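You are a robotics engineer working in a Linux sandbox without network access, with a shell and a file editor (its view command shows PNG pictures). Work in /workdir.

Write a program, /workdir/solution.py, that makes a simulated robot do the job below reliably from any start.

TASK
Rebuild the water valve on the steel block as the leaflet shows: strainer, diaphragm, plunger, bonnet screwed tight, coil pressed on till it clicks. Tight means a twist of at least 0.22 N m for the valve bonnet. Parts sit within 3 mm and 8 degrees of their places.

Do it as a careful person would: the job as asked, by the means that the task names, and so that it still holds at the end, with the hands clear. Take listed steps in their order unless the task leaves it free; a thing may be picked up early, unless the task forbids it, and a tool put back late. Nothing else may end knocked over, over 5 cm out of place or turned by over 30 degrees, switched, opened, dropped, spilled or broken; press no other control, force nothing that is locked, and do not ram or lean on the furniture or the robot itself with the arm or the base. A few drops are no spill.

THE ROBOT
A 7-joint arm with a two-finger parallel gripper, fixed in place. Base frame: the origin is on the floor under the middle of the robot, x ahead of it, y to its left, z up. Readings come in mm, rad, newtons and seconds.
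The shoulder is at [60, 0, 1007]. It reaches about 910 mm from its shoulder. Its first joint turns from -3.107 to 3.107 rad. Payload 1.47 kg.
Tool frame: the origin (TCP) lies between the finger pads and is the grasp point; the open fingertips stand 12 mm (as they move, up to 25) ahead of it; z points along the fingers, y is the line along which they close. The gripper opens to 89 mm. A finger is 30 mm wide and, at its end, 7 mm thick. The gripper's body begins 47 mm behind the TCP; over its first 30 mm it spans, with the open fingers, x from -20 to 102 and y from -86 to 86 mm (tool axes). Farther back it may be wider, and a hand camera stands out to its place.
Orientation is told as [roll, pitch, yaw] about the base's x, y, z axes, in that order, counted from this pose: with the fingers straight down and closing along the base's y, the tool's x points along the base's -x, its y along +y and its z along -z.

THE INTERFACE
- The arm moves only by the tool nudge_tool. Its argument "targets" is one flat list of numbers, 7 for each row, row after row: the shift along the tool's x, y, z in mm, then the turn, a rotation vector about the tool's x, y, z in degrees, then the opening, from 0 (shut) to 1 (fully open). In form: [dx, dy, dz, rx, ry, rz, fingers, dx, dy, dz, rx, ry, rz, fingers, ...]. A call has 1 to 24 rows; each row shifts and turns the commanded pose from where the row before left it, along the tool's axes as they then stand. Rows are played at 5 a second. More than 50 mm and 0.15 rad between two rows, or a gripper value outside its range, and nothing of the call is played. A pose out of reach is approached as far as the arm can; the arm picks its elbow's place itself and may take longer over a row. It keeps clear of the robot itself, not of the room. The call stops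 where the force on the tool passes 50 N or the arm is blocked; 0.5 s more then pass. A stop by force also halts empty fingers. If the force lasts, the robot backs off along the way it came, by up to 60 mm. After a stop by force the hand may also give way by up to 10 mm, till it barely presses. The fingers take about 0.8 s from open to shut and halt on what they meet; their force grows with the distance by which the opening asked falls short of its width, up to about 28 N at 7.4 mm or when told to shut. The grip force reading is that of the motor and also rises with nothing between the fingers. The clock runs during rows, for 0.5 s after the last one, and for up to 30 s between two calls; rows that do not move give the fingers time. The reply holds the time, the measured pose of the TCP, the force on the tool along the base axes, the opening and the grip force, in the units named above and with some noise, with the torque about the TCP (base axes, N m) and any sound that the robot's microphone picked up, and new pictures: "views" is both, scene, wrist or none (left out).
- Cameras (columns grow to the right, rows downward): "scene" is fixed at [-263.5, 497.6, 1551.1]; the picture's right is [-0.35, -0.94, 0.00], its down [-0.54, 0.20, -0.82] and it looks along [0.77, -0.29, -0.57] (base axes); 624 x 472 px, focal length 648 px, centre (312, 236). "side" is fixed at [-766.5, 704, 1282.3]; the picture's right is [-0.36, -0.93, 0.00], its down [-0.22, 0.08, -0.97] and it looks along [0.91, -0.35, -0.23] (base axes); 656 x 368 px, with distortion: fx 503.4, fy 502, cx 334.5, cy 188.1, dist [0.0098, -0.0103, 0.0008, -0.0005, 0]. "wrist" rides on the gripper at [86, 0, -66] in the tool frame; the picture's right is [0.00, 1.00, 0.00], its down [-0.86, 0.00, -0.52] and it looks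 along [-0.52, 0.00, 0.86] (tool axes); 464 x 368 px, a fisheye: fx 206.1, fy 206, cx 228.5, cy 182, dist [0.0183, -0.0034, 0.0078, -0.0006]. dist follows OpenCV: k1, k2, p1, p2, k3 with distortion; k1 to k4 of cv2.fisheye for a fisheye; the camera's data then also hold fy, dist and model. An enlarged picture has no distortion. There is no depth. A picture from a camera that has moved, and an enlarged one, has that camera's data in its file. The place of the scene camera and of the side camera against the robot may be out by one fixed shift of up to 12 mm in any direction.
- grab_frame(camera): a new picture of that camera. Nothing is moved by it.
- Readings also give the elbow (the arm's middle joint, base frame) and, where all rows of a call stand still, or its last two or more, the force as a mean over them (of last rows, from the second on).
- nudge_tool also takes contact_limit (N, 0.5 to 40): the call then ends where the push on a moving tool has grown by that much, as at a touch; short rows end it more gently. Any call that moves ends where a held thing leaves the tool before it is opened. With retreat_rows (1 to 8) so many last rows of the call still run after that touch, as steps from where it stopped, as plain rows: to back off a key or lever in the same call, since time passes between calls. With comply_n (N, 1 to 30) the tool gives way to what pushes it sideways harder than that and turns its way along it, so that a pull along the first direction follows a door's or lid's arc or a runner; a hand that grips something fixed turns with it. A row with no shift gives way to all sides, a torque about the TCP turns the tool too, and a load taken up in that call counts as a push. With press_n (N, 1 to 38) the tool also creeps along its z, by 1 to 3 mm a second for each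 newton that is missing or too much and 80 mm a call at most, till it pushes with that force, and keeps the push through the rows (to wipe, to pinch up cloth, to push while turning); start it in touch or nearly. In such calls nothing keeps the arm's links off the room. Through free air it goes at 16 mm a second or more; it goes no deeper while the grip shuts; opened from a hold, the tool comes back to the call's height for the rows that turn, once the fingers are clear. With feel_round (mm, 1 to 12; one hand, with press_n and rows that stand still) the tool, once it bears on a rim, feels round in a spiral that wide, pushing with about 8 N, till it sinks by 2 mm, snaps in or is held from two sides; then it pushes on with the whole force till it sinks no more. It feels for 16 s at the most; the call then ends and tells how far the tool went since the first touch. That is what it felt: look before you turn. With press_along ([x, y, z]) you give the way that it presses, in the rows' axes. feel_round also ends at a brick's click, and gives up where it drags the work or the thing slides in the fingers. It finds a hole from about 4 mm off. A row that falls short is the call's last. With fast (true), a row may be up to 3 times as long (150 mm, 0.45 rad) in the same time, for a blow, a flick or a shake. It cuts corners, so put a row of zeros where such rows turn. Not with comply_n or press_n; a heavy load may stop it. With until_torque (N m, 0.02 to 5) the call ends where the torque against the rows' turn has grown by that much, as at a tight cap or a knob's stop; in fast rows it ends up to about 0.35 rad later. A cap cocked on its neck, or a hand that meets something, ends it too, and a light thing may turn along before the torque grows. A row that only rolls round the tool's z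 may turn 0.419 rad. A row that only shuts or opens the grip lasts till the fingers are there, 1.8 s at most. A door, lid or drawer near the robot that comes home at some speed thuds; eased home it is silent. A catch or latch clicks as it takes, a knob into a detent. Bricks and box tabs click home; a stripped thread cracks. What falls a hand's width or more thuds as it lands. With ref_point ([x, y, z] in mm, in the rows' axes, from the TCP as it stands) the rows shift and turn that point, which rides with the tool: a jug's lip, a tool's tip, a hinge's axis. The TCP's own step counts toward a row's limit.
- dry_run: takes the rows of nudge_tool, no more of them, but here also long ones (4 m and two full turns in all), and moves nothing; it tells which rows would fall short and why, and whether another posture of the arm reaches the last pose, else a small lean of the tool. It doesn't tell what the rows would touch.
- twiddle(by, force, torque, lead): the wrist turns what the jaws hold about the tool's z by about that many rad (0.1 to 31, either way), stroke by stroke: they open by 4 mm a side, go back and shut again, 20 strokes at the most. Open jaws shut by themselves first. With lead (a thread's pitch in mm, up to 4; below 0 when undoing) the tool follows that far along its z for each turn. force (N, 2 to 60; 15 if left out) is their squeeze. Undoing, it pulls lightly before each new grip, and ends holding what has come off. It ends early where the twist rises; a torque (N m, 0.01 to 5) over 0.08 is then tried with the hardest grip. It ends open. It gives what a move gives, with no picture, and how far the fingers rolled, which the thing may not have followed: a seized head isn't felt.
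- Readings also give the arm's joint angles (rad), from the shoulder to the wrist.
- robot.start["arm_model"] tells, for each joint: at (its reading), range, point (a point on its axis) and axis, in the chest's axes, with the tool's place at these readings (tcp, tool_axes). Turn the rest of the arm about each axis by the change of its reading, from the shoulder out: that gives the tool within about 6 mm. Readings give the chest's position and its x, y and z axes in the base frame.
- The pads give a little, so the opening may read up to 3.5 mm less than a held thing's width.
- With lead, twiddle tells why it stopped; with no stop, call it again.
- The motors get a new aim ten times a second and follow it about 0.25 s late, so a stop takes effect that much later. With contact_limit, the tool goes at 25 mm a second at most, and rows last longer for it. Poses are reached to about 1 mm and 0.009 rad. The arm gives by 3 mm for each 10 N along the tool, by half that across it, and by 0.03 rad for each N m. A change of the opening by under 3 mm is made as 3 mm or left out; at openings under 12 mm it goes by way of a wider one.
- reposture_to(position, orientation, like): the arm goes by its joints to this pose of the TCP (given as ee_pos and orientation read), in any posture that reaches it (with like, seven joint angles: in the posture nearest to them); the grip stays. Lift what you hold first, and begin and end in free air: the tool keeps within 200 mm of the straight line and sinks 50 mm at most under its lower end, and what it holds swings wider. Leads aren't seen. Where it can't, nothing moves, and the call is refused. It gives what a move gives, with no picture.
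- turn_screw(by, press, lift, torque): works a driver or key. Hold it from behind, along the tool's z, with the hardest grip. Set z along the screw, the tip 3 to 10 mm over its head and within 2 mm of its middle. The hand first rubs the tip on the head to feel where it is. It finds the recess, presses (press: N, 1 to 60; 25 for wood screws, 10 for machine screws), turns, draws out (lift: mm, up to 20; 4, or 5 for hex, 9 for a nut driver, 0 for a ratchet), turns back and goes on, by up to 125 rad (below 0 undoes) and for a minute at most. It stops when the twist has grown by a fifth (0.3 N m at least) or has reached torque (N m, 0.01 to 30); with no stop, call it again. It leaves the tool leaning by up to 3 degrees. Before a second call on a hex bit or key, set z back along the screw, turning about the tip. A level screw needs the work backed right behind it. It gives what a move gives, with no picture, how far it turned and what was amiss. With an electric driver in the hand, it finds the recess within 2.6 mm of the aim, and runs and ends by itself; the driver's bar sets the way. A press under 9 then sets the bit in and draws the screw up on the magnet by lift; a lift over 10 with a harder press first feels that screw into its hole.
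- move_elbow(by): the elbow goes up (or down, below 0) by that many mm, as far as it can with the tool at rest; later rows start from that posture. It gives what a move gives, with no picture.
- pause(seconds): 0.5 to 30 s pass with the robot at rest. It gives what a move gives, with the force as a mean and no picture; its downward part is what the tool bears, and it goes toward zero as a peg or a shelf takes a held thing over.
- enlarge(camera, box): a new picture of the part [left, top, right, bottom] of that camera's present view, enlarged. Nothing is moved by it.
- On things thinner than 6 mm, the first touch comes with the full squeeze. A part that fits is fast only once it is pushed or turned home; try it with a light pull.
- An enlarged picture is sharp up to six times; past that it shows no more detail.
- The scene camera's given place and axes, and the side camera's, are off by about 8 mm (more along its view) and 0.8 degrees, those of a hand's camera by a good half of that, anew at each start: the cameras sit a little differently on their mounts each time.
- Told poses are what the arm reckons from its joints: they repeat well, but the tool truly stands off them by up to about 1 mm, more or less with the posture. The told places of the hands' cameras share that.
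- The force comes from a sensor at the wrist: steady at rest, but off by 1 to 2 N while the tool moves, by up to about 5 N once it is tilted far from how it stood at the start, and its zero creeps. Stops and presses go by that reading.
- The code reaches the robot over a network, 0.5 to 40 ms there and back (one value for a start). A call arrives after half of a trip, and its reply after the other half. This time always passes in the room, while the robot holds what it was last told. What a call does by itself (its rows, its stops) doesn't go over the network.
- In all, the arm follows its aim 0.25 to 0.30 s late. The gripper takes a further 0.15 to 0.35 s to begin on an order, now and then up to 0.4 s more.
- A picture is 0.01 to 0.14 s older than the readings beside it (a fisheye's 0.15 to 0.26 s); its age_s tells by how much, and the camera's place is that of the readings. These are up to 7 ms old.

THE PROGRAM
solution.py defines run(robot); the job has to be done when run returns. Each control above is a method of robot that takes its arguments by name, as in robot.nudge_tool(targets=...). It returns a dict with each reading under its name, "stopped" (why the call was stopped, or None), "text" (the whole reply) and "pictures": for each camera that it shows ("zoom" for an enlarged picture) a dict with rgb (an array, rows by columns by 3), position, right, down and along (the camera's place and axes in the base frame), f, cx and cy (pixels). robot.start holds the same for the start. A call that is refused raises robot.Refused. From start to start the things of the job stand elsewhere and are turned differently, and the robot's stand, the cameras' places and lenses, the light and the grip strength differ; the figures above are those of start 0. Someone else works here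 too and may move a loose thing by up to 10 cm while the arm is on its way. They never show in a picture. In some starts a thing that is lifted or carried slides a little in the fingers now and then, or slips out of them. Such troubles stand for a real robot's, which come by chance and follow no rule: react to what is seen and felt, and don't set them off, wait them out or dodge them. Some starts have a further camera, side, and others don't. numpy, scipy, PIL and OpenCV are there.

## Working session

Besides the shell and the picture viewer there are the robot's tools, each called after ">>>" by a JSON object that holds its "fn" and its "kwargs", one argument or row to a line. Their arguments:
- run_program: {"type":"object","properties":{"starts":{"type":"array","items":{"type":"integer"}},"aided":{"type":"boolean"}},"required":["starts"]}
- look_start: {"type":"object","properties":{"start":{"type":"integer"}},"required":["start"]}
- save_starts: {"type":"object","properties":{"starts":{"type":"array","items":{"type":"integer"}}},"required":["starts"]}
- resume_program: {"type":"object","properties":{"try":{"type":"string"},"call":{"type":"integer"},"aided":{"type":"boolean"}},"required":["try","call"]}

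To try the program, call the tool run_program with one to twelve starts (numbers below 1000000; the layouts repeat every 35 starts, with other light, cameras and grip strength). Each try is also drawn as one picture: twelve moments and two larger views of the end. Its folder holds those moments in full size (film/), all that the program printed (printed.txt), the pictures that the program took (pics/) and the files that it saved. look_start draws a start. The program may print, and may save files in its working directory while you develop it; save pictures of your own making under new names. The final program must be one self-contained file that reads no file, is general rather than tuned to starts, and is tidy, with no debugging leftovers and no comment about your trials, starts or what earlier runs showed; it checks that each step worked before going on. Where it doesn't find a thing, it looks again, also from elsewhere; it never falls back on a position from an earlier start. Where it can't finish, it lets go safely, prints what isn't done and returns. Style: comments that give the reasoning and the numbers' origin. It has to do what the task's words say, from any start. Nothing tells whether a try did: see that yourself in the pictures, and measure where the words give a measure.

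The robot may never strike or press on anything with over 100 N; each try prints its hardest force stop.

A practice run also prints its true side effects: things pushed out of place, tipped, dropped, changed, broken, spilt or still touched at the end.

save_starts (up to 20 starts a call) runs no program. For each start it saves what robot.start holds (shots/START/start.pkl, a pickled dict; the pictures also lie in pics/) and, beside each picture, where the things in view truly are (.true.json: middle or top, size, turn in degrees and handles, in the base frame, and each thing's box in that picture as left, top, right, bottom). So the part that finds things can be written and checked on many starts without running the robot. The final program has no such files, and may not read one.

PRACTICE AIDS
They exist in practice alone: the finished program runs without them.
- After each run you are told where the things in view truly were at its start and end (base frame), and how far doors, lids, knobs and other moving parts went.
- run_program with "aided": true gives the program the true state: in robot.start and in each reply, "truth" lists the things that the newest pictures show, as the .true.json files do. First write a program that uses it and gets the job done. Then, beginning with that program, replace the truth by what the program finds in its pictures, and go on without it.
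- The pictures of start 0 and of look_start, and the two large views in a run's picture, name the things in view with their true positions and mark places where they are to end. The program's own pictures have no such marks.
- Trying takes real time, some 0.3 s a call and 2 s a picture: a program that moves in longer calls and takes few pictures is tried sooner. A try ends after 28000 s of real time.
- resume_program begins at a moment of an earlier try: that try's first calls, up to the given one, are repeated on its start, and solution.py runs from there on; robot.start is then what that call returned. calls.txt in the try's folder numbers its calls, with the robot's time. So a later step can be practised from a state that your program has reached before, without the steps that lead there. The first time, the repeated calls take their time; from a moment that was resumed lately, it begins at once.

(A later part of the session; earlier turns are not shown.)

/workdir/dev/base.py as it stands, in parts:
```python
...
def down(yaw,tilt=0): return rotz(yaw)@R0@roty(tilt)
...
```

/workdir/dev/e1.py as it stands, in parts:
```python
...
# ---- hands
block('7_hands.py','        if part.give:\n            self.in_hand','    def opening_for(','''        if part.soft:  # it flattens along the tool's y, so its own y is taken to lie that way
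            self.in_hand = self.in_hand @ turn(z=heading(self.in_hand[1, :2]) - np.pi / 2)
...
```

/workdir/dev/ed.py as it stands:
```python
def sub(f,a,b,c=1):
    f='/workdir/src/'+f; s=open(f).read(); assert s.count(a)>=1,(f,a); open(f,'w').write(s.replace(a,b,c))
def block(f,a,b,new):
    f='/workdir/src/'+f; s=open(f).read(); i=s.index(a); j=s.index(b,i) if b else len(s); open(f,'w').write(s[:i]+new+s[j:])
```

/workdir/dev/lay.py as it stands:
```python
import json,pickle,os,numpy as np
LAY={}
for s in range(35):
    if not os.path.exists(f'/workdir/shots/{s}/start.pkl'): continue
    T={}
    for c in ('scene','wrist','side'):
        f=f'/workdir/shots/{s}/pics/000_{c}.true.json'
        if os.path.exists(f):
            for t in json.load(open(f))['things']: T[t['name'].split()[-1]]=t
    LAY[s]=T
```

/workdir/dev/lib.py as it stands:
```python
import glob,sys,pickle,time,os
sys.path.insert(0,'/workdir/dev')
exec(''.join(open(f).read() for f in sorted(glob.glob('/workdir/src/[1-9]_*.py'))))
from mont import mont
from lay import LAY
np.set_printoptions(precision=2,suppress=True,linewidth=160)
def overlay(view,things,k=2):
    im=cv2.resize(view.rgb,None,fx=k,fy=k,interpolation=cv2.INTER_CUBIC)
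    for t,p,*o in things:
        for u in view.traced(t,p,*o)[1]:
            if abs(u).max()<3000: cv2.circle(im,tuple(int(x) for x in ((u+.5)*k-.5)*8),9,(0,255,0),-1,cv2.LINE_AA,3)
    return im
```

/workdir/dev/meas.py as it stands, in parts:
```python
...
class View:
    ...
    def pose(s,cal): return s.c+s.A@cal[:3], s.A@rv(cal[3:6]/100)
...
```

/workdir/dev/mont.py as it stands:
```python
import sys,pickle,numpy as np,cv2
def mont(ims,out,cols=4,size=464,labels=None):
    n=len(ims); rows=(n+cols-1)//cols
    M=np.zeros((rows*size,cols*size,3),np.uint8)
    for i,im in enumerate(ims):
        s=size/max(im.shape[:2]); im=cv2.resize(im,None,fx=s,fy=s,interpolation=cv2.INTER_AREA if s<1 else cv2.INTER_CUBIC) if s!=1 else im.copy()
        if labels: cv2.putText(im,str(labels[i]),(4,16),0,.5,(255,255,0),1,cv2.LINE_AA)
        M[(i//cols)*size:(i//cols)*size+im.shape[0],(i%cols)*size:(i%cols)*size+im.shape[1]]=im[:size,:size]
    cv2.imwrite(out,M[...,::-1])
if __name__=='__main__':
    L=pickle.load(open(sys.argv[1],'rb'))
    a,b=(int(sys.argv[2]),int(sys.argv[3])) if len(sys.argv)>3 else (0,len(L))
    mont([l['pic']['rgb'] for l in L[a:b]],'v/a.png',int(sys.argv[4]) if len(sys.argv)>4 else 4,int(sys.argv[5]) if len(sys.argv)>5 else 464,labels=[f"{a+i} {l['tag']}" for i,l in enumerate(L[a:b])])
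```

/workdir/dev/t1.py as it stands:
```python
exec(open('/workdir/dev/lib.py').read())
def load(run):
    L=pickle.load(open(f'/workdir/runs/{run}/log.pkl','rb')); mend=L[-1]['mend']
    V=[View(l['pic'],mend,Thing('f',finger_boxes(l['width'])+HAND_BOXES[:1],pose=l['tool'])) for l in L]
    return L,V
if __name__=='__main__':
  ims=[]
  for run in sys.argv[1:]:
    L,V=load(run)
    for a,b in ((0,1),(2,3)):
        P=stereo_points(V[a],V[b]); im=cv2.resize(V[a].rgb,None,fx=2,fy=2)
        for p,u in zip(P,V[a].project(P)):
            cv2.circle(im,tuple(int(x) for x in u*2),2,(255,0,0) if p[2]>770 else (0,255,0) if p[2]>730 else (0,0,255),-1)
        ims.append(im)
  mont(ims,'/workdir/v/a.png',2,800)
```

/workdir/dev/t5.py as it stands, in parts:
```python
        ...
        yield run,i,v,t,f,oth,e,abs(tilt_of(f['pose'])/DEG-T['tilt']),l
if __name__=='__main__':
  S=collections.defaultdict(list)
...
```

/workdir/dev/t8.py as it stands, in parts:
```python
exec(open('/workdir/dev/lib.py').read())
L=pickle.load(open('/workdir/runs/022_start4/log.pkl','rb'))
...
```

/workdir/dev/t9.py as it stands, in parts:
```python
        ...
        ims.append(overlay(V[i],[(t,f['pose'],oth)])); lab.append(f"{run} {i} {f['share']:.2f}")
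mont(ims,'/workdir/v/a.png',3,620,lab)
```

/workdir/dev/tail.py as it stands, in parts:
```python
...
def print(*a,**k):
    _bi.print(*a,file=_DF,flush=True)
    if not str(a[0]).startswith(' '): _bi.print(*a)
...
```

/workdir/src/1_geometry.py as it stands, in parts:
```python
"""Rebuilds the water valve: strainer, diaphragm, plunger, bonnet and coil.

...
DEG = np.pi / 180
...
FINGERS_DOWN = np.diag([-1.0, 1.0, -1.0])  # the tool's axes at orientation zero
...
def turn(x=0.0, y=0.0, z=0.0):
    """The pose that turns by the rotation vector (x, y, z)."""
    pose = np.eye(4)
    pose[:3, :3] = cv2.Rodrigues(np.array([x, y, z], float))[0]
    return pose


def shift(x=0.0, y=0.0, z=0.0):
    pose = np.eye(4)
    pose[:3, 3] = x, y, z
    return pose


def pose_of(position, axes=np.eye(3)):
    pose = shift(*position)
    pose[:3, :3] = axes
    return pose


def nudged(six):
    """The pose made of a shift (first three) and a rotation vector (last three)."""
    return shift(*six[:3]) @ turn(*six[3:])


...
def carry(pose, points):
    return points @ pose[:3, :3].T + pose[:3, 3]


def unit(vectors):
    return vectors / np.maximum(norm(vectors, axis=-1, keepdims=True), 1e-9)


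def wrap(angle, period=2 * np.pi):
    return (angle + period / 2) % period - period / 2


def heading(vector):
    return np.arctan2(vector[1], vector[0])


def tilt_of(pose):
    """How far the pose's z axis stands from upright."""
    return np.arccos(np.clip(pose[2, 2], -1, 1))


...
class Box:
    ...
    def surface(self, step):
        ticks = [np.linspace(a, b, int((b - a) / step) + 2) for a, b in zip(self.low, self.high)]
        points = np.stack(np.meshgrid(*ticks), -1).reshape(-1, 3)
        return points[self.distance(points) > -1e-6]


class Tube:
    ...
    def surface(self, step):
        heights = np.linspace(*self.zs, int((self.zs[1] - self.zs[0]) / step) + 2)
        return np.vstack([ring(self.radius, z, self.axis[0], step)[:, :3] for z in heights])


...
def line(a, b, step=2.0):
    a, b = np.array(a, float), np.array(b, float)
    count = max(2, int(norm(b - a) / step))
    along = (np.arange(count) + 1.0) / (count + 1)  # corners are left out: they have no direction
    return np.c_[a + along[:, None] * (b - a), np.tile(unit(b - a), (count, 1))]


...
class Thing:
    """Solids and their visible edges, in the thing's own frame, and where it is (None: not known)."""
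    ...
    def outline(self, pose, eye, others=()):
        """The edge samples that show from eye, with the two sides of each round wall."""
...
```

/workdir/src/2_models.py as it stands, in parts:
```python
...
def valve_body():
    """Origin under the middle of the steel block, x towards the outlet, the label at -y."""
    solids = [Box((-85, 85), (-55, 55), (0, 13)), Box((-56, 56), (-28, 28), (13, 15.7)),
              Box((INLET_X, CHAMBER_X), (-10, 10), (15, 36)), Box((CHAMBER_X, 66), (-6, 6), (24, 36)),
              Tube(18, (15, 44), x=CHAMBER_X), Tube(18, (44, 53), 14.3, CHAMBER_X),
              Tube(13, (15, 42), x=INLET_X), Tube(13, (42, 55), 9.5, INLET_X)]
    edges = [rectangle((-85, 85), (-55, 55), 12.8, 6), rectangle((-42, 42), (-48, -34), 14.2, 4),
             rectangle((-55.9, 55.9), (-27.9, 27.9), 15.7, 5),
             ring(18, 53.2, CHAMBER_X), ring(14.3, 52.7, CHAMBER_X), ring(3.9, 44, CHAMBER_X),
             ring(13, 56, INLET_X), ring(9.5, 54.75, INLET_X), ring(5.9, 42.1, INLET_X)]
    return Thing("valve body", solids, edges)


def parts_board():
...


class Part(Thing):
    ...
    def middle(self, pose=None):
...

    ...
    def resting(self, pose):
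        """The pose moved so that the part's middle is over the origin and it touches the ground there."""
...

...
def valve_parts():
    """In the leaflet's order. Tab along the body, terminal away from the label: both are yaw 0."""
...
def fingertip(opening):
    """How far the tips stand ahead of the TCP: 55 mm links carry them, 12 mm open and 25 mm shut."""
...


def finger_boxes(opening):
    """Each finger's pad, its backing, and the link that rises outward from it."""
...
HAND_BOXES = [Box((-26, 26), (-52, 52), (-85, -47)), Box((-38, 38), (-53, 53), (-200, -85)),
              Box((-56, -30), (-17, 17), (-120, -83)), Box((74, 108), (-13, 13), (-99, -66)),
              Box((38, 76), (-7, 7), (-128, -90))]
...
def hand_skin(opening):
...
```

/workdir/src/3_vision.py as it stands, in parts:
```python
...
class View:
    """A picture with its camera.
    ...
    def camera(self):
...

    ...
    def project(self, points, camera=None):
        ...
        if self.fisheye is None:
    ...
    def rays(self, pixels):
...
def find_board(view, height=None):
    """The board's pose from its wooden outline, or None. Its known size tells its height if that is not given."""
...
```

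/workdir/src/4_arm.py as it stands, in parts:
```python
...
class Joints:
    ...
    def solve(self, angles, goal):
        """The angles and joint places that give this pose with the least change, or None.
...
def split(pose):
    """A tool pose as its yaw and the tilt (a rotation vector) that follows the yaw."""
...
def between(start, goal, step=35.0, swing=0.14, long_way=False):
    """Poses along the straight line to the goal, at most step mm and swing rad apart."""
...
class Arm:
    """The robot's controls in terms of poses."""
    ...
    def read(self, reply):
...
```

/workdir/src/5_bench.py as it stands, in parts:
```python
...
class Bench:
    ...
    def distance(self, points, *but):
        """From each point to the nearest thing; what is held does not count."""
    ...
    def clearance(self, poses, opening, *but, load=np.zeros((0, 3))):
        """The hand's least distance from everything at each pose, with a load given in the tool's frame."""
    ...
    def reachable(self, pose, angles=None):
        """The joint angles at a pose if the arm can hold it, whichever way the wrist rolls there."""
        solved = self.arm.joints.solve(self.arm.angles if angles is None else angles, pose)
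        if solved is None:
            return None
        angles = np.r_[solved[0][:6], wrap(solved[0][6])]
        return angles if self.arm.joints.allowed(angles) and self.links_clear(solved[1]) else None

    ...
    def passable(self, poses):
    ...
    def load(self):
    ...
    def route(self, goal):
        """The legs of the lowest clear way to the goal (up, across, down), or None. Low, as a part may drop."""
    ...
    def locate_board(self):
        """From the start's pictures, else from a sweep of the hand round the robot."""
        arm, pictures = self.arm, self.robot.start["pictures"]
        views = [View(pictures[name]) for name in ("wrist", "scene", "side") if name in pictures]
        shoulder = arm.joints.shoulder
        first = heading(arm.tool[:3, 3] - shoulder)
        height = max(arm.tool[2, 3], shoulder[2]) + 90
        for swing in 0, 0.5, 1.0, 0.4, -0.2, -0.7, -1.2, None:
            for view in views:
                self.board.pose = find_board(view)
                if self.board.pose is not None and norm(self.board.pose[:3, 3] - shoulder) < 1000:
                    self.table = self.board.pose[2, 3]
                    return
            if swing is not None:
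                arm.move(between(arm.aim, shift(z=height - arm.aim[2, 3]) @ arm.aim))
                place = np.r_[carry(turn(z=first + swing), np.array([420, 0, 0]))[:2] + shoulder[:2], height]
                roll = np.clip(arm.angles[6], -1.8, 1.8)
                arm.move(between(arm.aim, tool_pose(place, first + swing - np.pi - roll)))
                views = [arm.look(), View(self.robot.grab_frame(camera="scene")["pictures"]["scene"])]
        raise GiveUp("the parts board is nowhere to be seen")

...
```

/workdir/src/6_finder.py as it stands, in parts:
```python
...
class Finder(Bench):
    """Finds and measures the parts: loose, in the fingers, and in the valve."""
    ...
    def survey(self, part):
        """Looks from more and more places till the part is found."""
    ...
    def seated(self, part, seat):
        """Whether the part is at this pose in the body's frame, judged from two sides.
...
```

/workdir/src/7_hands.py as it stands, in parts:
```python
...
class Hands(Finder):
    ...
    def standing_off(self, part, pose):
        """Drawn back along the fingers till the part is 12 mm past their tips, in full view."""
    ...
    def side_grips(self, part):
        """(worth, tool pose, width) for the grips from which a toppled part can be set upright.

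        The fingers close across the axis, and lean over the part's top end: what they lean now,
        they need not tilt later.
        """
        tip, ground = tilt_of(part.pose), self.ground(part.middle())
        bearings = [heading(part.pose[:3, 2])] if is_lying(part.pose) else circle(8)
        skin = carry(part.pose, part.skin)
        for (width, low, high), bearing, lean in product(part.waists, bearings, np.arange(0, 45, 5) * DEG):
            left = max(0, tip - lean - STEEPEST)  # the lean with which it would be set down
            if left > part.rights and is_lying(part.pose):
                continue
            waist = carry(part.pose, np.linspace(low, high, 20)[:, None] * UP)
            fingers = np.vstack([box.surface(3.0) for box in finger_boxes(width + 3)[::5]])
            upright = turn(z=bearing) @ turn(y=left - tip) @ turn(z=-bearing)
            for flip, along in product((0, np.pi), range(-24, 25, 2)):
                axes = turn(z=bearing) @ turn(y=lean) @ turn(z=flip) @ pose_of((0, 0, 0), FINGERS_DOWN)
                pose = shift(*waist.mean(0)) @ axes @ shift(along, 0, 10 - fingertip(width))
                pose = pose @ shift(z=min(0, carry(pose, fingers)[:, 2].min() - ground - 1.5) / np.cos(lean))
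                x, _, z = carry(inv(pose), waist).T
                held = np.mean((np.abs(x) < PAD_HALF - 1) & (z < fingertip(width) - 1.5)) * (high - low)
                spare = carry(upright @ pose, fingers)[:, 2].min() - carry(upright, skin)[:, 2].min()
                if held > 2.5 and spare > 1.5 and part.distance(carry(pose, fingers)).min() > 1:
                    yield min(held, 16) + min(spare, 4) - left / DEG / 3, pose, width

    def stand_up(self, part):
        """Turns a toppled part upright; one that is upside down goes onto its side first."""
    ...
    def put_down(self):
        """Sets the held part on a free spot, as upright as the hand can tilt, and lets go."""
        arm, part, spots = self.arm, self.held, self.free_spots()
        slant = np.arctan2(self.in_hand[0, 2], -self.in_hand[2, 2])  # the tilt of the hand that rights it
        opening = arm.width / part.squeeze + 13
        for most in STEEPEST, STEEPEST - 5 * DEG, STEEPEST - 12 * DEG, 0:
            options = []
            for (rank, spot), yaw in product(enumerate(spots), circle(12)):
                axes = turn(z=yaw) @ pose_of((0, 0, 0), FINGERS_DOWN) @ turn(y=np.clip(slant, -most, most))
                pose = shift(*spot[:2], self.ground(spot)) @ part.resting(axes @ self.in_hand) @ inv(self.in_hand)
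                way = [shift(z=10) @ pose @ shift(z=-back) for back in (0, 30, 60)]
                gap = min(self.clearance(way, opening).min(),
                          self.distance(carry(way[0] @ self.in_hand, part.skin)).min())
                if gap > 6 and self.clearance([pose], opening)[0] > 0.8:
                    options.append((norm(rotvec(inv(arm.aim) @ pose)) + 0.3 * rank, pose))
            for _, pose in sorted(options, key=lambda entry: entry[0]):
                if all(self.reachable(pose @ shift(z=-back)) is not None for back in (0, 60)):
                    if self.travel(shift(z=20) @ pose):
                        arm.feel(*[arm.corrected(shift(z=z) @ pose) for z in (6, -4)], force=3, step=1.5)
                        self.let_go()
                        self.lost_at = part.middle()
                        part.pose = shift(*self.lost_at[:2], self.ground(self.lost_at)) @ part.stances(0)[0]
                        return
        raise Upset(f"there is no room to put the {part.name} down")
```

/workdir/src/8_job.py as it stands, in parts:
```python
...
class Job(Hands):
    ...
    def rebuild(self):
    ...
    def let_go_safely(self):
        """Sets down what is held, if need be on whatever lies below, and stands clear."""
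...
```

```bash
cd /workdir/dev; cat > mock.py <<'E'
# crude kinematic stand-in for the simulator: smoke tests and planning tests only
exec(open('/workdir/dev/lib.py').read())
import copy
CEN=dict(strainer=(0,0,13.3),diaphragm=(0,0,10),plunger=(0,0,14),bonnet=(0,0,28),coil=(0,3,14))
COL=dict(strainer=(40,70,170),diaphragm=(35,35,35),plunger=(150,150,150),bonnet=(120,125,130),coil=(190,30,30))
class Fake:
    class Refused(Exception): pass
    def __init__(s,n):
        s.start=pickle.load(open(f'/workdir/shots/{n}/start.pkl','rb')); T=LAY[n]; s.t=0
        a=Arm(s); s.j=a.joints; s.q=a.angles; s.pose=a.tool; s.mount=a.mount; s.lens=a.lens; s.w=88.7; s.held=None; s.tq=0; s.hook=None; s.calls=0
        s.body=valve_body(); s.board=parts_board(); s.parts=valve_parts(); s.seated=[]; s.minc=99
        s.body.pose=shift(*T['body']['centre'][:2],750)@turn(z=T['body']['yaw']*DEG)
        s.board.pose=shift(*T['board']['centre'][:2],750)@turn(z=T['board']['yaw']*DEG)
        l=T.get('leaflet'); s.leaflet=l and Thing('leaflet',[Box((-210,210),(0,310),(-130,3))],pose=shift(*l['centre'][:2],750)@turn(z=l['yaw']*DEG)@shift(0,-100,0)@turn(x=60*DEG))
        for p in s.parts:
            t=T[p.name]; s.put(p,t['centre'],t['yaw']*DEG,t['tilt'])
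    def ground(s,c): return Finder.ground(type('x',(),dict(board=s.board,body=s.body,table=750)),np.array(c,float))
    def put(s,p,c,yaw,tilt,spin=0): p.pose=shift(*c[:2],s.ground(c))@p.resting(turn(z=yaw)@turn(y=tilt*DEG)@turn(z=spin))
    def reply(s,stop=None,**k):
        e=Rotation.from_matrix(s.pose[:3,:3]@FINGERS_DOWN).as_euler('xyz')
        return dict(t=s.t,ee_pos=s.pose[:3,3].tolist(),orientation=e.tolist(),width=s.w,ft_torque=[0,0,s.tq],stopped=stop,**{'joint angles':s.q.tolist()},**k)
    def between_pads(s):
        for p in s.parts[::-1]:
            P=carry(inv(s.pose)@p.pose,p.skin); m=(abs(P[:,0])<15)&(P[:,2]<fingertip(min(s.w,46)))&(abs(P[:,1])<s.w/2+1)
            if m.sum()>2: return p,np.ptp(P[m,1])
        return None,0
    def nudge_tool(s,targets,contact_limit=None,until_torque=None):
        rows=np.reshape(targets,(-1,7)); assert len(rows)<=24; s.calls+=1; heard=''
        for r in rows:
            s.t+=.2; assert norm(r[:3])<=50 and (norm(r[3:6])*DEG<=.15), r
            new=s.pose@nudged([*r[:3],*r[3:6]*DEG]); w=r[6]*88.7; assert 0<=r[6]<=1
            if s.hook:
                st=s.hook(s)
                if st: return s.reply(st)
            if s.held and w>s.w+1:
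                p=s.held; s.held=None; s.tq=0; p.squeeze=1; s.settle(p)
            if not s.held and w<s.w:
                p,pw=s.between_pads()
                if p and w<pw: s.held=p; s.inh=inv(s.pose)@p.pose; s.w=pw*(.55 if p.soft else 1); p.squeeze=.55 if p.soft else 1; s.inh=s.inh@turn(z=heading(s.inh[1,:2])-np.pi/2) if p.soft else s.inh
            if not s.held: s.w=w
            sol=s.j.solve(s.q,new)
            if sol is None: print('FAKE: out of reach',new[:3,3]); return s.reply('out of reach')
            p=s.held; coil=s.parts[4]
            if p and p.name=='bonnet' and p in s.seated and abs(r[5])>.1 and abs(r[2])<3:
                z=p.pose[2,3]-abs(r[5])/360*2.3
                if z<750+43.7: s.tq=.5; s.pose,s.q=new,sol[0]; return s.reply('torque' if until_torque else None)
                p.pose[2,3]=z
            elif p:
                pp=new@s.inh; low=carry(pp,p.skin)[:,2].min(); home=s.body.pose@p.seat
                fl=home[2,3] if norm((pp-home)[:2,3])<4 else s.ground(p.middle(pp))
                if low<fl-.3 and new[2,3]<s.pose[2,3]-.01:
                    new=shift(z=fl-low)@new; p.pose=new@s.inh; s.pose=new
                    return s.reply('the force on the tool changed by as much as was asked' if contact_limit else 'force 50')
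                p.pose=pp
                if p in s.seated and low>fl+3: s.seated.remove(p)
            elif contact_limit and coil in s.seated and abs(s.w-18.5)<1 and coil.distance(carry(new,hand_skin(s.w))).min()<0:
                if contact_limit>20: heard='snap'; coil.pose[2,3]=816.5
                return s.reply('the force on the tool changed by as much as was asked',heard=heard)
            s.pose,s.q=new,sol[0]
            if (abs(s.q[[0,2,4,6]])>3.1).any(): print('FAKE: joint limit',s.q)
            pts=carry(new,hand_skin(s.w))
            for t in [s.body,s.board,s.leaflet,*s.parts]:
                if t and t is not s.held and t.distance(pts).min()<-1.5: print('FAKE: hand in',t.name,round(s.t),round(t.distance(pts).min(),1))
        s.t+=.5; return s.reply()
    def settle(s,p):
        home=s.body.pose@p.seat
        if p in s.seated: return
        if norm((p.pose-home)[:2,3])<3: p.pose=shift(*home[:3,3])@turn(z=heading(p.pose[:3,0])); s.seated.append(p)
        elif tilt_of(p.pose)<p.rights+.1: s.put(p,p.middle(),heading(p.pose[:3,0]),0)
        else: s.put(p,p.middle(),heading(p.pose[:3,2]),min(p.tips,key=lambda t:abs(t*DEG-tilt_of(p.pose))))
    def render(s,pic,size):
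        K=2; pic['rgb']=np.zeros((size[1],size[0],3),np.uint8); v=View(pic); im=np.full((size[1]*K,size[0]*K,3),205,np.uint8)
        hand=Thing('f',finger_boxes(s.w)+HAND_BOXES[:1],pose=s.pose)
        px=lambda P:np.clip((v.project(P)+.5)*K-.5,-9000,9000)
        things=[s.board,s.body]+sorted(s.parts,key=lambda p:-norm(p.middle()-v.eye))
        for t in things+[hand]:
            c={'board':(200,140,80),'valve body':(110,115,120),'f':(25,25,25)}.get(t.name) or COL[t.name]
            for k,so in enumerate(t.solids):
                P=carry(t.pose,so.surface(8.)*[1,t.squeeze,1])
                if (carry(inv(v.camera),P)[:,2]<5).any(): continue
                if t is s.body and k: c=(170,165,150)
                if t in s.seated and t.name in('strainer','diaphragm'): continue
                cv2.fillConvexPoly(im,cv2.convexHull(np.round(px(P)).astype(np.int32)),c)
        for t in things[1:]:
            e=t.outline(t.pose,v.eye,[o for o in things[1:]+[hand] if o is not t]); L=3.1 if t is s.body else 1.1
            if not len(e): continue
            e=e[carry(inv(v.camera)@t.pose,e[:,:3])[:,2]>5]
            L=np.where(np.abs(e[:,2])>17,1.1,L)[:,None]
            a,b=px(carry(t.pose,e[:,:3]-L*e[:,3:])),px(carry(t.pose,e[:,:3]+L*e[:,3:]))
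            n=unit((b-a)[:,::-1]*(1,-1))*1.5
            for u,w,m in zip(a,b,n):
                for sg,c in((1,(250,250,250)),(-1,(0,0,0))): cv2.line(im,tuple(int(x) for x in (u+sg*m)*8),tuple(int(x) for x in (w+sg*m)*8),c,2,cv2.LINE_AA,3)
        pic['rgb']=cv2.resize(im,size,interpolation=cv2.INTER_AREA); return pic
    def cam(s,C,**k): return dict(position=C[:3,3],right=C[:3,0],down=C[:3,1],along=C[:3,2],**k)
    def grab_frame(s,camera):
        if camera!='wrist': return s.reply(pictures={camera:s.start['pictures'][camera]})
        p=dict(s.start['pictures']['wrist']); p.update(s.cam(s.pose@s.mount))
        return s.reply(pictures=dict(wrist=s.render(p,(464,368))))
    def enlarge(s,camera,box):
        assert 0<=box[0]<box[2]<=464 and 0<=box[1]<box[3]<=368,box
        C=s.pose@s.mount; z=s.lens.rays(np.array([(box[0]+box[2])/2,(box[1]+box[3])/2]))@s.lens.camera[:3,:3]
        x=unit(np.cross([0,1,0],z)); C=C@pose_of((0,0,0),np.c_[x,np.cross(z,x),z])
        s.lastpic=s.render(s.cam(C,f=232/np.tan((box[2]-box[0])/2/206),cx=232,cy=232),(464,464))
        return s.reply(pictures=dict(zoom=s.lastpic))
def job_for(f,bearings=False):
    j=Job(f); j.leaflet=f.leaflet; j.map_obstacles=lambda p:None
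    if not bearings:
        j.table=750; j.board.pose=f.board.pose.copy(); j.body.pose=f.body.pose.copy(); j.get_bearings=lambda:None
    return j
if __name__=='__main__':
    for n in map(int,sys.argv[1:]):
        f=Fake(n); j=job_for(f,True); t=time.time()
        j.read_bonnet=(lambda rb:lambda b:(rb(b)[0],0.))(j.read_bonnet)
        try: j.rebuild(); print(n,'done',f.t,f.calls,time.time()-t,[p.name for p in f.seated])
        except GiveUp as e: print(n,'gave up',e); j.let_go_safely(); cv2.imwrite('/workdir/v/a.png',f.lastpic['rgb'][...,::-1])
E
timeout 550 python3 mock.py 1 3 2>&1 | tail -30
```

```text
1 done 324.899999999992 160 24.922836780548096 ['strainer', 'diaphragm', 'plunger', 'bonnet', 'coil']
fit the strainer: the strainer does not stay upright
fit the strainer: the strainer does not stay upright
fit the strainer: the strainer does not stay upright
fit the strainer: the strainer does not stay upright
fit the strainer: the strainer does not stay upright
fit the strainer: the strainer does not stay upright
fit the strainer: the strainer does not stay upright
3 gave up 7 attempts to fit the strainer failed
```

```bash
cd /workdir/dev; cat > m2.py <<'E'
exec(open('mock.py').read().split("if __name__")[0])
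n=int(sys.argv[1]); f=Fake(n); j=job_for(f); p=j.parts[int(sys.argv[2])]
se=f.settle
def st(q): print('release tilt',tilt_of(q.pose)/DEG,'hand',norm(split(f.pose)[1])/DEG,q.middle(),'slant',np.arctan2(j.in_hand[0,2],-j.in_hand[2,2])/DEG); se(q)
f.settle=st
j.survey(p); print(p.pose,f.parts[int(sys.argv[2])].pose)
j.stand_up(p); j.survey(p); print(p.pose)
E
timeout 550 python3 m2.py 3 0 2>&1 | tail -30
```

```text
[[  0.    -0.02   1.   525.8 ]
 [  0.     1.     0.02 316.77]
 [ -1.     0.     0.   759.15]
 [  0.     0.     0.     1.  ]] [[  0.    -0.02   1.   525.8 ]
 [  0.     1.     0.02 316.77]
 [ -1.     0.     0.   759.1 ]
 [  0.     0.     0.     1.  ]]
release tilt 79.86988613342683 hand 0.004521012842814249 [559.46 250.45 769.28] slant -79.81179286051753
[[ -0.    -0.02   1.   546.26]
 [  0.05   1.     0.02 250.49]
 [ -1.     0.05   0.   767.08]
 [  0.     0.     0.     1.  ]]
```

```bash
cd /workdir/dev; cat > m3.py <<'E'
exec(open('mock.py').read().split("if __name__")[0])
n=int(sys.argv[1]); f=Fake(n); j=job_for(f); p=j.parts[int(sys.argv[2])]
for a,b in zip(j.parts,f.parts): a.pose=b.pose.copy()
for w,pose,width in sorted(j.side_grips(p),key=lambda e:-e[0])[:24]:
    inh=inv(pose)@p.pose; way=[pose@shift(z=-b) for b in (0,15,30)]
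    print(round(w,1),width,'slant',round(np.arctan2(inh[0,2],-inh[2,2])/DEG),inh[:3,3],'clear',j.clearance(way,width+8,p).min().round(1),j.reachable(pose) is not None,bool(j.route(j.standing_off(p,pose))))
E
timeout 550 python3 m3.py 3 0 2>&1 | tail -30
```

```text
7.4 18.2 slant -80 [14.84  0.   22.52] clear 0.9 True True
7.4 18.2 slant 80 [-14.84  -0.    22.52] clear 0.9 True True
7.0 18.2 slant -80 [16.84  0.   22.87] clear 1.2 True True
7.0 18.2 slant 80 [-16.84   0.    22.87] clear 1.2 True True
5.7 18.2 slant -80 [18.84  0.   23.22] clear 1.5 True True
5.7 18.2 slant 80 [-18.84  -0.    23.22] clear 1.5 True True
4.8 18.2 slant -85 [16.92  0.   20.14] clear 1.0 True True
4.8 18.2 slant 85 [-16.92  -0.    20.14] clear 1.0 True True
4.3 18.2 slant -75 [16.71  0.   25.6 ] clear 1.6 True True
4.3 18.2 slant 75 [-16.71  -0.    25.6 ] clear 1.6 True True
4.1 18.2 slant -85 [18.92  0.   20.31] clear 1.3 True True
4.1 18.2 slant 85 [-18.92   0.    20.31] clear 1.3 True True
4.0 18.2 slant -75 [14.71  0.   25.07] clear 1.6 True True
4.0 18.2 slant 75 [-14.71  -0.    25.07] clear 1.6 True True
3.9 18.2 slant -80 [20.84  0.   23.58] clear 1.6 True True
3.9 18.2 slant 80 [-20.84  -0.    23.58] clear 1.6 True True
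2.6 18.2 slant -75 [18.71  0.   26.14] clear 1.6 True True
2.6 18.2 slant 75 [-18.71  -0.    26.14] clear 1.6 True True
2.3 18.2 slant -85 [20.92  0.   20.49] clear 1.6 True True
2.3 18.2 slant 85 [-20.92   0.    20.49] clear 1.6 True True
2.2 18.2 slant -80 [22.84  0.   23.93] clear 1.6 True True
2.2 18.2 slant 80 [-22.84  -0.    23.93] clear 1.6 True True
0.5 18.2 slant -85 [22.92  0.   20.66] clear 1.6 True True
0.5 18.2 slant 85 [-22.92  -0.    20.66] clear 1.6 True True
```

```bash
cd /workdir/dev; python3 - <<'E'
from ed import *
sub('7_hands.py','''            for flip, along in product((0, np.pi), range(-24, 25, 2)):
                axes = turn(z=bearing) @ turn(y=lean) @ turn(z=flip) @ pose_of((0, 0, 0), FINGERS_DOWN)
''','''            axes = turn(z=bearing) @ turn(y=lean) @ turn(z=np.pi) @ pose_of((0, 0, 0), FINGERS_DOWN)
            for along in range(-24, 25, 2):
''')
sub('7_hands.py','''        they need not tilt later.
''','''        they need not tilt later. The camera is on that side, so that tilting takes it up, not down.
''')
sub('7_hands.py','''        slant = np.arctan2(self.in_hand[0, 2], -self.in_hand[2, 2])  # the tilt of the hand that rights it
''','''        # The tilt of the hand that would right it. The other way, the camera allows 30 degrees only.
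        slant = max(wrap(np.arctan2(self.in_hand[0, 2], -self.in_hand[2, 2]) - 1) + 1, -30 * DEG)
''')
E
(timeout 560 python3 mock.py 3 5 13 18 26 27 28 32 > /tmp/m1.txt 2>&1 &) ; timeout 560 python3 mock.py 34 33 25 15 30 9 31 10 > /tmp/m2.txt 2>&1; sleep 20; cat /tmp/m1.txt /tmp/m2.txt | uniq -c | cut -c1-150
```

```text
      1 Traceback (most recent call last):
      1   File "/workdir/dev/mock.py", line 112, in <module>
      1     f=Fake(n); j=job_for(f,True); t=time.time()
      1   File "/workdir/dev/mock.py", line 13, in __init__
      1     s.board.pose=shift(*T['board']['centre'][:2],750)@turn(z=T['board']['yaw']*DEG)
      1                         ~^^^^^^^^^
      1 KeyError: 'board'
```

```bash
cd /workdir/dev; python3 - <<'E'
s=open('mock.py').read()
s=s.replace("        s.board.pose=shift(*T['board']['centre'][:2],750)@turn(z=T['board']['yaw']*DEG)\n","""        if 'board' in T: s.board.pose=shift(*T['board']['centre'][:2],750)@turn(z=T['board']['yaw']*DEG)
        else:
            b=next(b for b in (find_board(View(s.start['pictures'][c]),750) for c in ('wrist','scene','side') if c in s.start['pictures']) if b is not None); s.board.pose=b
""")
open('mock.py','w').write(s)
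E
python3 -c "
from lay import LAY
print({n:[k for k in ('board','leaflet','body','strainer','diaphragm','plunger','bonnet','coil') if k not in T] for n,T in LAY.items()})"
timeout 500 python3 -u mock.py 34 33 25 15 30 9 31 10 > /tmp/m2.txt 2>&1; cat /tmp/m1.txt /tmp/m2.txt | uniq -c | cut -c1-150
```

```text
{0: ['leaflet'], 1: ['leaflet'], 2: ['board', 'leaflet'], 3: ['leaflet'], 4: ['board'], 5: ['board', 'leaflet'], 6: ['leaflet'], 7: ['leaflet'], 8: [], 9: ['board'], 10: [], 11: ['board', 'leaflet'], 12: [], 13: [], 14: [], 15: ['leaflet'], 16: ['leaflet'], 17: ['leaflet'], 18: [], 19: ['leaflet'], 21: [], 22: ['leaflet'], 23: [], 24: [], 25: [], 26: ['leaflet'], 27: ['leaflet'], 28: [], 29: ['board'], 30: ['leaflet'], 31: [], 32: [], 33: ['leaflet'], 34: ['board']}
      1 fit the strainer: the strainer has moved
      1 3 done 408.59999999998865 204 38.197463512420654 ['strainer', 'diaphragm', 'plunger', 'bonnet', 'coil']
      1 Traceback (most recent call last):
      1   File "/workdir/dev/mock.py", line 112, in <module>
      1     if __name__=='__main__':
      1               ^^^^^^^
      1   File "/workdir/dev/mock.py", line 13, in __init__
      1     if 'board' in T: s.board.pose=shift(*T['board']['centre'][:2],750)@turn(z=T['board']['yaw']*DEG)
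      1                         ^^^^^^^^^^
      1 KeyError: 'board'
      1 FAKE: out of reach [735.   230.09 865.22]
      1 fit the plunger: the move was stopped (out of reach)
      7 screw the bonnet tight: there is no clear way to the bonnet
      1 34 gave up 7 attempts to screw the bonnet tight failed
      1 33 done 354.59999999999076 175 35.5409893989563 ['strainer', 'diaphragm', 'plunger', 'bonnet', 'coil']
      1 25 done 355.49999999999073 175 37.3396475315094 ['strainer', 'diaphragm', 'plunger', 'bonnet', 'coil']
      1 15 done 362.2999999999904 175 35.97178339958191 ['strainer', 'diaphragm', 'plunger', 'bonnet', 'coil']
      1 screw the bonnet tight: there is no clear way to the bonnet
      1 30 done 327.09999999999195 166 28.50416350364685 ['strainer', 'diaphragm', 'plunger', 'bonnet', 'coil']
      2 screw the bonnet tight: there is no clear way to the bonnet
      1 9 done 340.4999999999918 182 28.806156158447266 ['strainer', 'diaphragm', 'plunger', 'bonnet', 'coil']
      1 31 done 320.3999999999923 158 27.947349548339844 ['strainer', 'diaphragm', 'plunger', 'bonnet', 'coil']
      1 10 done 320.59999999999224 158 27.458689212799072 ['strainer', 'diaphragm', 'plunger', 'bonnet', 'coil']
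```

```bash
cd /workdir/dev; cat > m4.py <<'E'
exec(open('mock.py').read().split("if __name__")[0])
import traceback
n=int(sys.argv[1]); f=Fake(n); j=job_for(f,True)
j.read_bonnet=(lambda rb:lambda b:(rb(b)[0],0.))(j.read_bonnet)
rt=j.route
def route(goal):
    r=rt(goal)
    if r is None and sys._getframe(2).f_code.co_name=='screw_down':
        a=j.arm; print('noroute: clear',j.clearance([a.aim,goal],a.width),'reach',j.reachable(goal),'q',a.angles,'goal',goal[:3,3],split(goal),'from',a.aim[:3,3],split(a.aim))
        for lw in False,True:
            q=a.angles
            for p in between(a.aim,goal,long_way=lw):
                s=a.joints.solve(q,p)
                if s is None: print(' none at',p[:3,3]); break
                q=s[0]
            print(' lw',lw,q,j.passable(between(a.aim,goal,long_way=lw)))
        raise SystemExit
    return r
j.route=route
mv=f.nudge_tool
def nt(**k):
    r=mv(**k)
    if r['stopped']=='out of reach': print([fr.name for fr in traceback.extract_stack()][3:])
    return r
f.nudge_tool=nt
j.rebuild()
E
for n in 34 30 9; do timeout 150 python3 m4.py $n 2>&1 | tail -8; done
```

```text
FAKE: out of reach [735.   230.09 865.22]
['insert', 'let_go', 'move', 'play', 'nt']
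fit the plunger: the move was stopped (out of reach)
noroute: clear [49.2  28.73] reach None q [-0.21  0.46  0.57  1.95 -0.55  0.4   0.38] goal [737.38 234.62 893.99] (np.float64(3.86482146577258), array([ 0.,  0., -0.])) from [653.39 205.64 877.7 ] (np.float64(3.47489155787422), array([-0.  ,  0.44, -0.  ]))
 none at [737.38 234.62 893.99]
 lw False [ 0.02  0.96  0.61  0.96 -0.49  1.28 -0.13] False
 none at [686.99 217.23 884.21]
 lw True [ 0.38  1.04  0.08  0.69 -0.27  1.61  2.33] False
noroute: clear [58.18 28.74] reach [ 0.62  1.01 -0.45  0.78  0.39  1.41 -2.73] q [ 0.52  0.41  0.01  1.88 -0.1   0.41  1.38] goal [693.02 293.65 894.01] (np.float64(-0.107169806260095), array([0., 0., 0.])) from [620.27 321.58 893.85] (np.float64(2.376044042942507), array([-0.41,  0.16,  0.  ]))
 lw False [ 0.6   1.   -0.39  0.78  0.33  1.41  3.57] False
 none at [665.43 304.24 893.95]
 lw True [ 0.24  1.06  0.5   0.68 -0.28  1.56 -0.92] False
noroute: clear [58.04 28.74] reach None q [ 1.96 -0.2  -0.83  2.58 -0.59  0.31  1.79] goal [314.84 440.25 894.09] (np.float64(4.1874811387466515), array([0., 0., 0.])) from [239.32 421.36 893.83] (np.float64(2.987500039004072), array([-0.41,  0.16, -0.  ]))
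 lw False [ 3.17 -0.43 -2.01  1.98 -0.46  1.01  0.33] False
 lw True [ 2.1   0.47 -1.17  1.98  0.51  1.03  5.93] False
```

```bash
cd /workdir/dev; cat > t12.py <<'E'
from t1 import *
for run in sys.argv[1:]:
    L=pickle.load(open(f'/workdir/runs/{run}/log.pkl','rb')); last=None; print(run); n=0
    for i,l in enumerate(L):
        if last is None or abs(l['q'][[0,2]]-last[[0,2]]).max()>.25: print(i,l['q'],l['tool'][:3,3].round(),(split(l['tool'])[1]/DEG).round()); last=l['q']
E
python3 t12.py 021_start7 021_start2 021_start8; grep -h "move: gap" ../runs/021_start{2,7,8}/printed.txt | cut -c1-170 | head -20; python3 -c "
import pickle
m=pickle.load(open('/workdir/shots/9/start.pkl','rb'))['arm_model']
for k in m: print(k,m[k])"
```

```text
021_start7
0 [ 0.81 -0.14 -0.31  1.85 -0.05  1.43 -1.57] [ 451.  196. 1085.] [-0. -0.  0.]
2 [ 0.56 -0.14 -0.02  1.85  0.    1.43  1.61] [ 436.  225. 1084.] [ 0. -0. -0.]
8 [ 0.01  0.28  0.32  2.26 -0.26  0.13 -0.36] [592. 203. 857.] [13. 25. -0.]
9 [-0.18  0.45  0.59  1.75 -0.32  0.78 -1.28] [649. 203. 916.] [14.  2.  0.]
10 [ 0.12  1.05  0.59  0.75 -0.51  1.44 -2.19] [717. 241. 888.] [-0.  0. -0.]
11 [-0.48 -0.05  0.92  2.1   0.05  1.07 -2.3 ] [471. 200. 959.] [ 0. -0. -0.]
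20 [ 0.08  0.81  0.55  1.31 -0.44  1.15 -1.64] [646. 280. 854.] [-0. -1. -0.]
29 [-0.58 -0.06  0.99  2.1   0.06  1.08 -2.21] [474. 191. 959.] [-0.  0. -0.]
35 [-0.01  0.87  0.71  1.28 -0.57  1.2  -1.57] [647. 280. 854.] [-1. -0. -0.]
40 [-0.49 -0.18  0.87  2.19  0.16  1.08 -1.57] [453. 175. 960.] [-0. -0. -0.]
43 [-0.08  0.41  0.61  2.04 -0.33  0.79  1.75] [510. 245. 821.] [ 0. -0. -0.]
49 [ 0.2   0.74  0.52  1.24 -0.35  1.25  1.77] [617. 331. 907.] [ 0. -0. -0.]
51 [-0.34  0.36  0.75  2.22 -0.72  0.28  0.54] [564. 244. 855.] [-0. 25.  0.]
55 [-0.59  0.1   1.04  2.48 -0.14  0.62  0.56] [419. 179. 814.] [-0. -0.  0.]
57 [-0.06  0.93  0.71  1.18 -0.59  1.24  0.78] [681. 237. 849.] [ 0. -0.  0.]
60 [-0.41 -0.31  0.91  2.25  0.27  1.1   0.74] [406. 222. 960.] [-0.  0. -0.]
65 [-0.02  0.91  0.65  1.19 -0.54  1.21  0.76] [681. 237. 850.] [ 0. -0.  0.]
71 [-0.66  0.65  0.99  1.96 -0.96  0.52 -0.67] [654. 165. 869.] [23.  9. -0.]
73 [-1.5   0.48  2.08  2.26 -0.46  1.16 -0.35] [425. 173. 960.] [0. 0. 0.]
75 [-0.48  0.43  1.03  2.19 -0.52  0.8  -0.16] [471. 235. 824.] [-0.  0. -0.]
77 [-0.1   0.93  0.77  1.19 -0.62  1.24 -0.27] [683. 232. 858.] [-0.  1. -0.]
83 [-0.56  0.82  1.11  1.66 -1.01  0.78 -1.89] [705. 200. 914.] [ 17. -19.  -0.]
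85 [-1.2   0.45  1.78  2.11 -0.48  1.18 -1.59] [469. 182. 960.] [ 0. -0.  0.]
86 [-0.78  0.4   1.24  2.21 -0.5   0.86 -1.12] [485. 181. 852.] [-0. -0.  0.]
88 [-0.09  0.97  0.84  1.11 -0.69  1.34 -1.32] [686. 236. 874.] [-0. -1. -0.]
116 [-1.14  0.3   1.68  2.08 -0.33  1.12 -2.08] [477. 195. 959.] [-0.  0.  0.]
119 [-2.24 -1.06  2.04  1.08  0.91  1.45 -0.4 ] [686. 236. 889.] [-0.  0.  0.]
125 [-1.54 -0.96  1.74  1.91  1.31  0.88  0.53] [614. 268. 896.] [-24.   9.   0.]
127 [-2.2  -1.13  1.92  1.09  1.03  1.49  0.79] [685. 236. 883.] [-0. -0. -0.]
128 [-1.82 -0.97  1.85  1.43  0.93  1.42  0.37] [590. 302. 907.] [ 0. -0. -0.]
130 [-1.89 -0.53  2.19  2.03  0.97  0.52 -1.98] [619. 209. 871.] [23.  9.  0.]
132 [-2.6  -1.06  2.37  0.67  0.65  1.57 -2.25] [725. 196. 932.] [-0.  0.  0.]
134 [-1.65 -0.62  1.94  2.09  1.09  0.58 -0.74] [602. 205. 880.] [ 0. 25.  0.]
021_start2
0 [ 0.29  0.35 -0.3   1.23  0.1   1.58 -1.66] [ 623.   41. 1099.] [ 0.  0. -0.]
2 [ 0.58  0.39 -0.63  1.23  0.23  1.59  1.47] [ 620.   75. 1098.] [-0. -0.  0.]
6 [ 1.07  0.3  -0.45  2.15  0.25  0.23  1.43] [550. 336. 883.] [-28.   2.  -0.]
7 [ 0.73  0.49 -0.22  1.63  0.13  1.04  0.47] [563. 311. 887.] [-0. -0. -0.]
8 [ 0.43  0.2   0.04  2.33  0.11  0.12 -0.65] [555. 244. 862.] [13. 25.  0.]
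11 [-0.04  0.53  0.17  1.35 -0.09  1.27 -2.28] [674.  50. 960.] [0. 0. 0.]
18 [ 0.13  0.25 -0.16  2.21  0.07  0.68 -0.11] [534. -11. 813.] [-0.  0. -0.]
20 [ 0.64  0.65 -0.22  1.47  0.16  1.02  1.74] [621. 289. 855.] [-1. -0. -0.]
26 [ 0.36  0.2   0.1   2.33 -0.07  0.18  0.06] [544. 245. 854.] [-0. 25. -0.]
39 [ 0.88  0.45 -0.28  1.83  0.19  0.44  2.35] [593. 382. 896.] [-17. -18.  -0.]
41 [ 0.48  0.56 -0.44  1.35  0.24  1.29  2.26] [668. 107. 959.] [ 0. -0. -0.]
43 [ 0.21  0.43 -0.18  1.91  0.1   0.81  0.32] [605.  22. 824.] [ 0. -0.  0.]
45 [ 0.59  0.71 -0.03  1.35  0.02  1.09  0.87] [604. 346. 858.] [0. 0. 0.]
51 [ 0.12  0.3   0.34  2.1  -0.14  0.32 -1.21] [593. 269. 885.] [24.  9.  0.]
54 [ 0.17  0.65  0.04  1.47 -0.02  1.03 -0.08] [674. 122. 851.] [-0. -0. -0.]
56 [ 0.47  0.72  0.13  1.29 -0.09  1.15  0.17] [610. 344. 874.] [-0. -1. -0.]
62 [ 0.85  0.41 -0.25  1.82  0.14  0.5   2.38] [592. 382. 923.] [-17. -19.  -0.]
64 [ 0.16  0.78  0.62  1.26 -0.45  1.24 -2.37] [610. 344. 894.] [ 0. -0.  0.]
88 [-0.24  0.58  0.48  1.32 -0.27  1.31 -2.26] [678.  57. 961.] [-0.  0. -0.]
91 [ 0.1   0.65  0.63  1.52 -0.51  0.99 -2.48] [604. 343. 892.] [-0. -8.  0.]
103 [ 0.31  0.71  0.38  1.31 -0.27  1.16 -1.08] [607. 344. 884.] [ 0.  0. -0.]
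106 [ 0.67  0.26 -0.1   2.19 -0.08  0.26  1.38] [546. 310. 871.] [-23.   9.  -0.]
110 [ 0.41  0.19  0.15  2.26 -0.09  0.27  0.07] [532. 297. 880.] [ 0. 25. -0.]
021_start8
0 [ 1.33 -0.1  -0.76  1.79 -0.07  1.42 -1.54] [ 456.  231. 1081.] [ 0.  0. -0.]
2 [ 1.01 -0.08 -0.39  1.79 -0.03  1.42  1.63] [ 438.  259. 1081.] [-0.  0. -0.]
4 [ 0.65  0.62 -0.45  0.91  0.26  1.66  1.58] [ 625.  248. 1075.] [ 0. -0. -0.]
7 [ 0.57  0.58 -0.2   1.5   0.12  1.07  0.48] [622. 249. 882.] [ 0. -0. -0.]
8 [ 0.26  0.28  0.07  2.25  0.04  0.12 -0.58] [605. 183. 857.] [14. 25.  0.]
10 [ 0.19  1.06  0.34  0.68 -0.3   1.43 -2.27] [732. 215. 887.] [-0.  0. -0.]
20 [ 0.67  0.7  -0.44  1.44  0.33  1.07  2.25] [653. 215. 854.] [ 0. -0. -0.]
26 [ 0.34  0.19  0.    2.35 -0.01  0.16  0.01] [567. 181. 853.] [ 0. 25. -0.]
38 [-0.06  0.57  0.46  1.7  -0.4   0.51 -2.21] [702. 230. 896.] [ 17. -19.   0.]
50 [ 0.11  0.37  0.21  1.99 -0.07  0.36 -1.26] [653. 193. 886.] [23.  9.  0.]
87 [-0.08  0.1   0.64  1.96 -0.07  1.1  -2.44] [483. 252. 959.] [0. 0. 0.]
97 [ 0.28  0.26  0.12  2.16 -0.09  0.28  0.07] [597. 231. 879.] [-0. 25. -0.]
102 [-0.21  0.42  0.51  1.93 -0.37  0.41 -2.22] [669. 174. 896.] [ 17. -19.  -0.]
104 [ 0.14  0.91  0.44  0.84 -0.35  1.44 -2.15] [706. 229. 930.] [ 0. -0. -0.]
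106 [ 0.31  0.27  0.09  2.15 -0.05  0.28  0.04] [598. 231. 880.] [-0. 25.  0.]
      move: gap [-0.69  1.78 -1.05] [ 0.29 -0.   -0.26] q [-0.24  0.58  0.48  1.32 -0.27  1.31 -2.26] dq [ 0.01  0.01 -0.01 -0.02 -0.    0.01 -0.  ]
      move: gap [ 0.31 -1.09  1.1 ] [-0.23 -0.    0.05] q [ 0.31  0.71  0.38  1.29 -0.26  1.19 -1.08] dq [-0.   -0.01 -0.    0.01 -0.   -0.01  0.01]
      move: gap [ 0.46  0.32 -1.94] [ 0.   -0.17  0.05] q [-0.47 -0.36  0.93  2.27  0.32  1.12  0.31] dq [ 0.02  0.01 -0.02 -0.01 -0.02  0.    0.01]
      move: gap [0.38 0.23 1.87] [ 0.17 -0.25 -0.25] q [-0.05  0.92  0.73  1.13 -0.57  1.3   0.76] dq [ 0.03 -0.02 -0.06  0.    0.05 -0.02 -0.03]
      move: gap [ 0.11 -1.76  0.79] [ 0.23 -0.29 -0.28] q [-1.17  0.32  1.72  2.56 -0.52  0.69 -2.13] dq [-0.01  0.01  0.    0.01 -0.02  0.    0.01]
      move: gap [0.43 1.08 1.02] [ 0.4  -0.11  0.03] q [-2.2  -1.12  1.91  1.08  1.02  1.51  0.8 ] dq [ 0.01  0.   -0.    0.02  0.01 -0.01 -0.01]
      move: gap [-0.16 -0.76  1.56] [-0.06 -0.    0.09] q [ 0.14  0.91  0.44  0.84 -0.35  1.44 -2.15] dq [-0.   -0.   -0.    0.01  0.   -0.01  0.  ]
      move: gap [ 0.39 -1.16 -1.18] [0.4  0.21 0.  ] q [ 0.31  0.27  0.09  2.15 -0.05  0.28  0.04] dq [ 0.   -0.    0.    0.    0.02 -0.   -0.01]
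at [1.23604, -0.00489, 0.02199, 1.77256, 0.00017, 1.37392, -1.88373]
range [[-3.05433, 3.05433], [-2.02458, 2.05949], [-3.05433, 3.05433], [-0.05236, 3.15905], [-3.05433, 3.05433], [-1.65806, 3.10669], [-3.05433, 3.05433]]
point [[60.0, 0.0, 0.0], [60.0, 0.0, 0.0], [59.5, -1.4, 293.0], [75.7, 48.6, 293.3], [183.7, 382.6, 302.3], [183.7, 382.6, 302.3], [207.1, 454.9, 205.3]]
axis [[0.0, 0.0, 1.0], [-0.9445, 0.3285, 0.0], [-0.0016, -0.0046, 1.0], [-0.9515, 0.3077, -0.0001], [0.3018, 0.9331, -0.1956], [-0.9515, 0.3077, 0.0001], [0.0, 0.0001, -1.0]]
slides [False, False, False, False, False, False, False]
tcp [207.1, 454.9, 55.5]
tool_axes [[-1.0, -0.0002, 0.0], [-0.0002, 1.0, 0.0001], [0.0, 0.0001, -1.0]]
```

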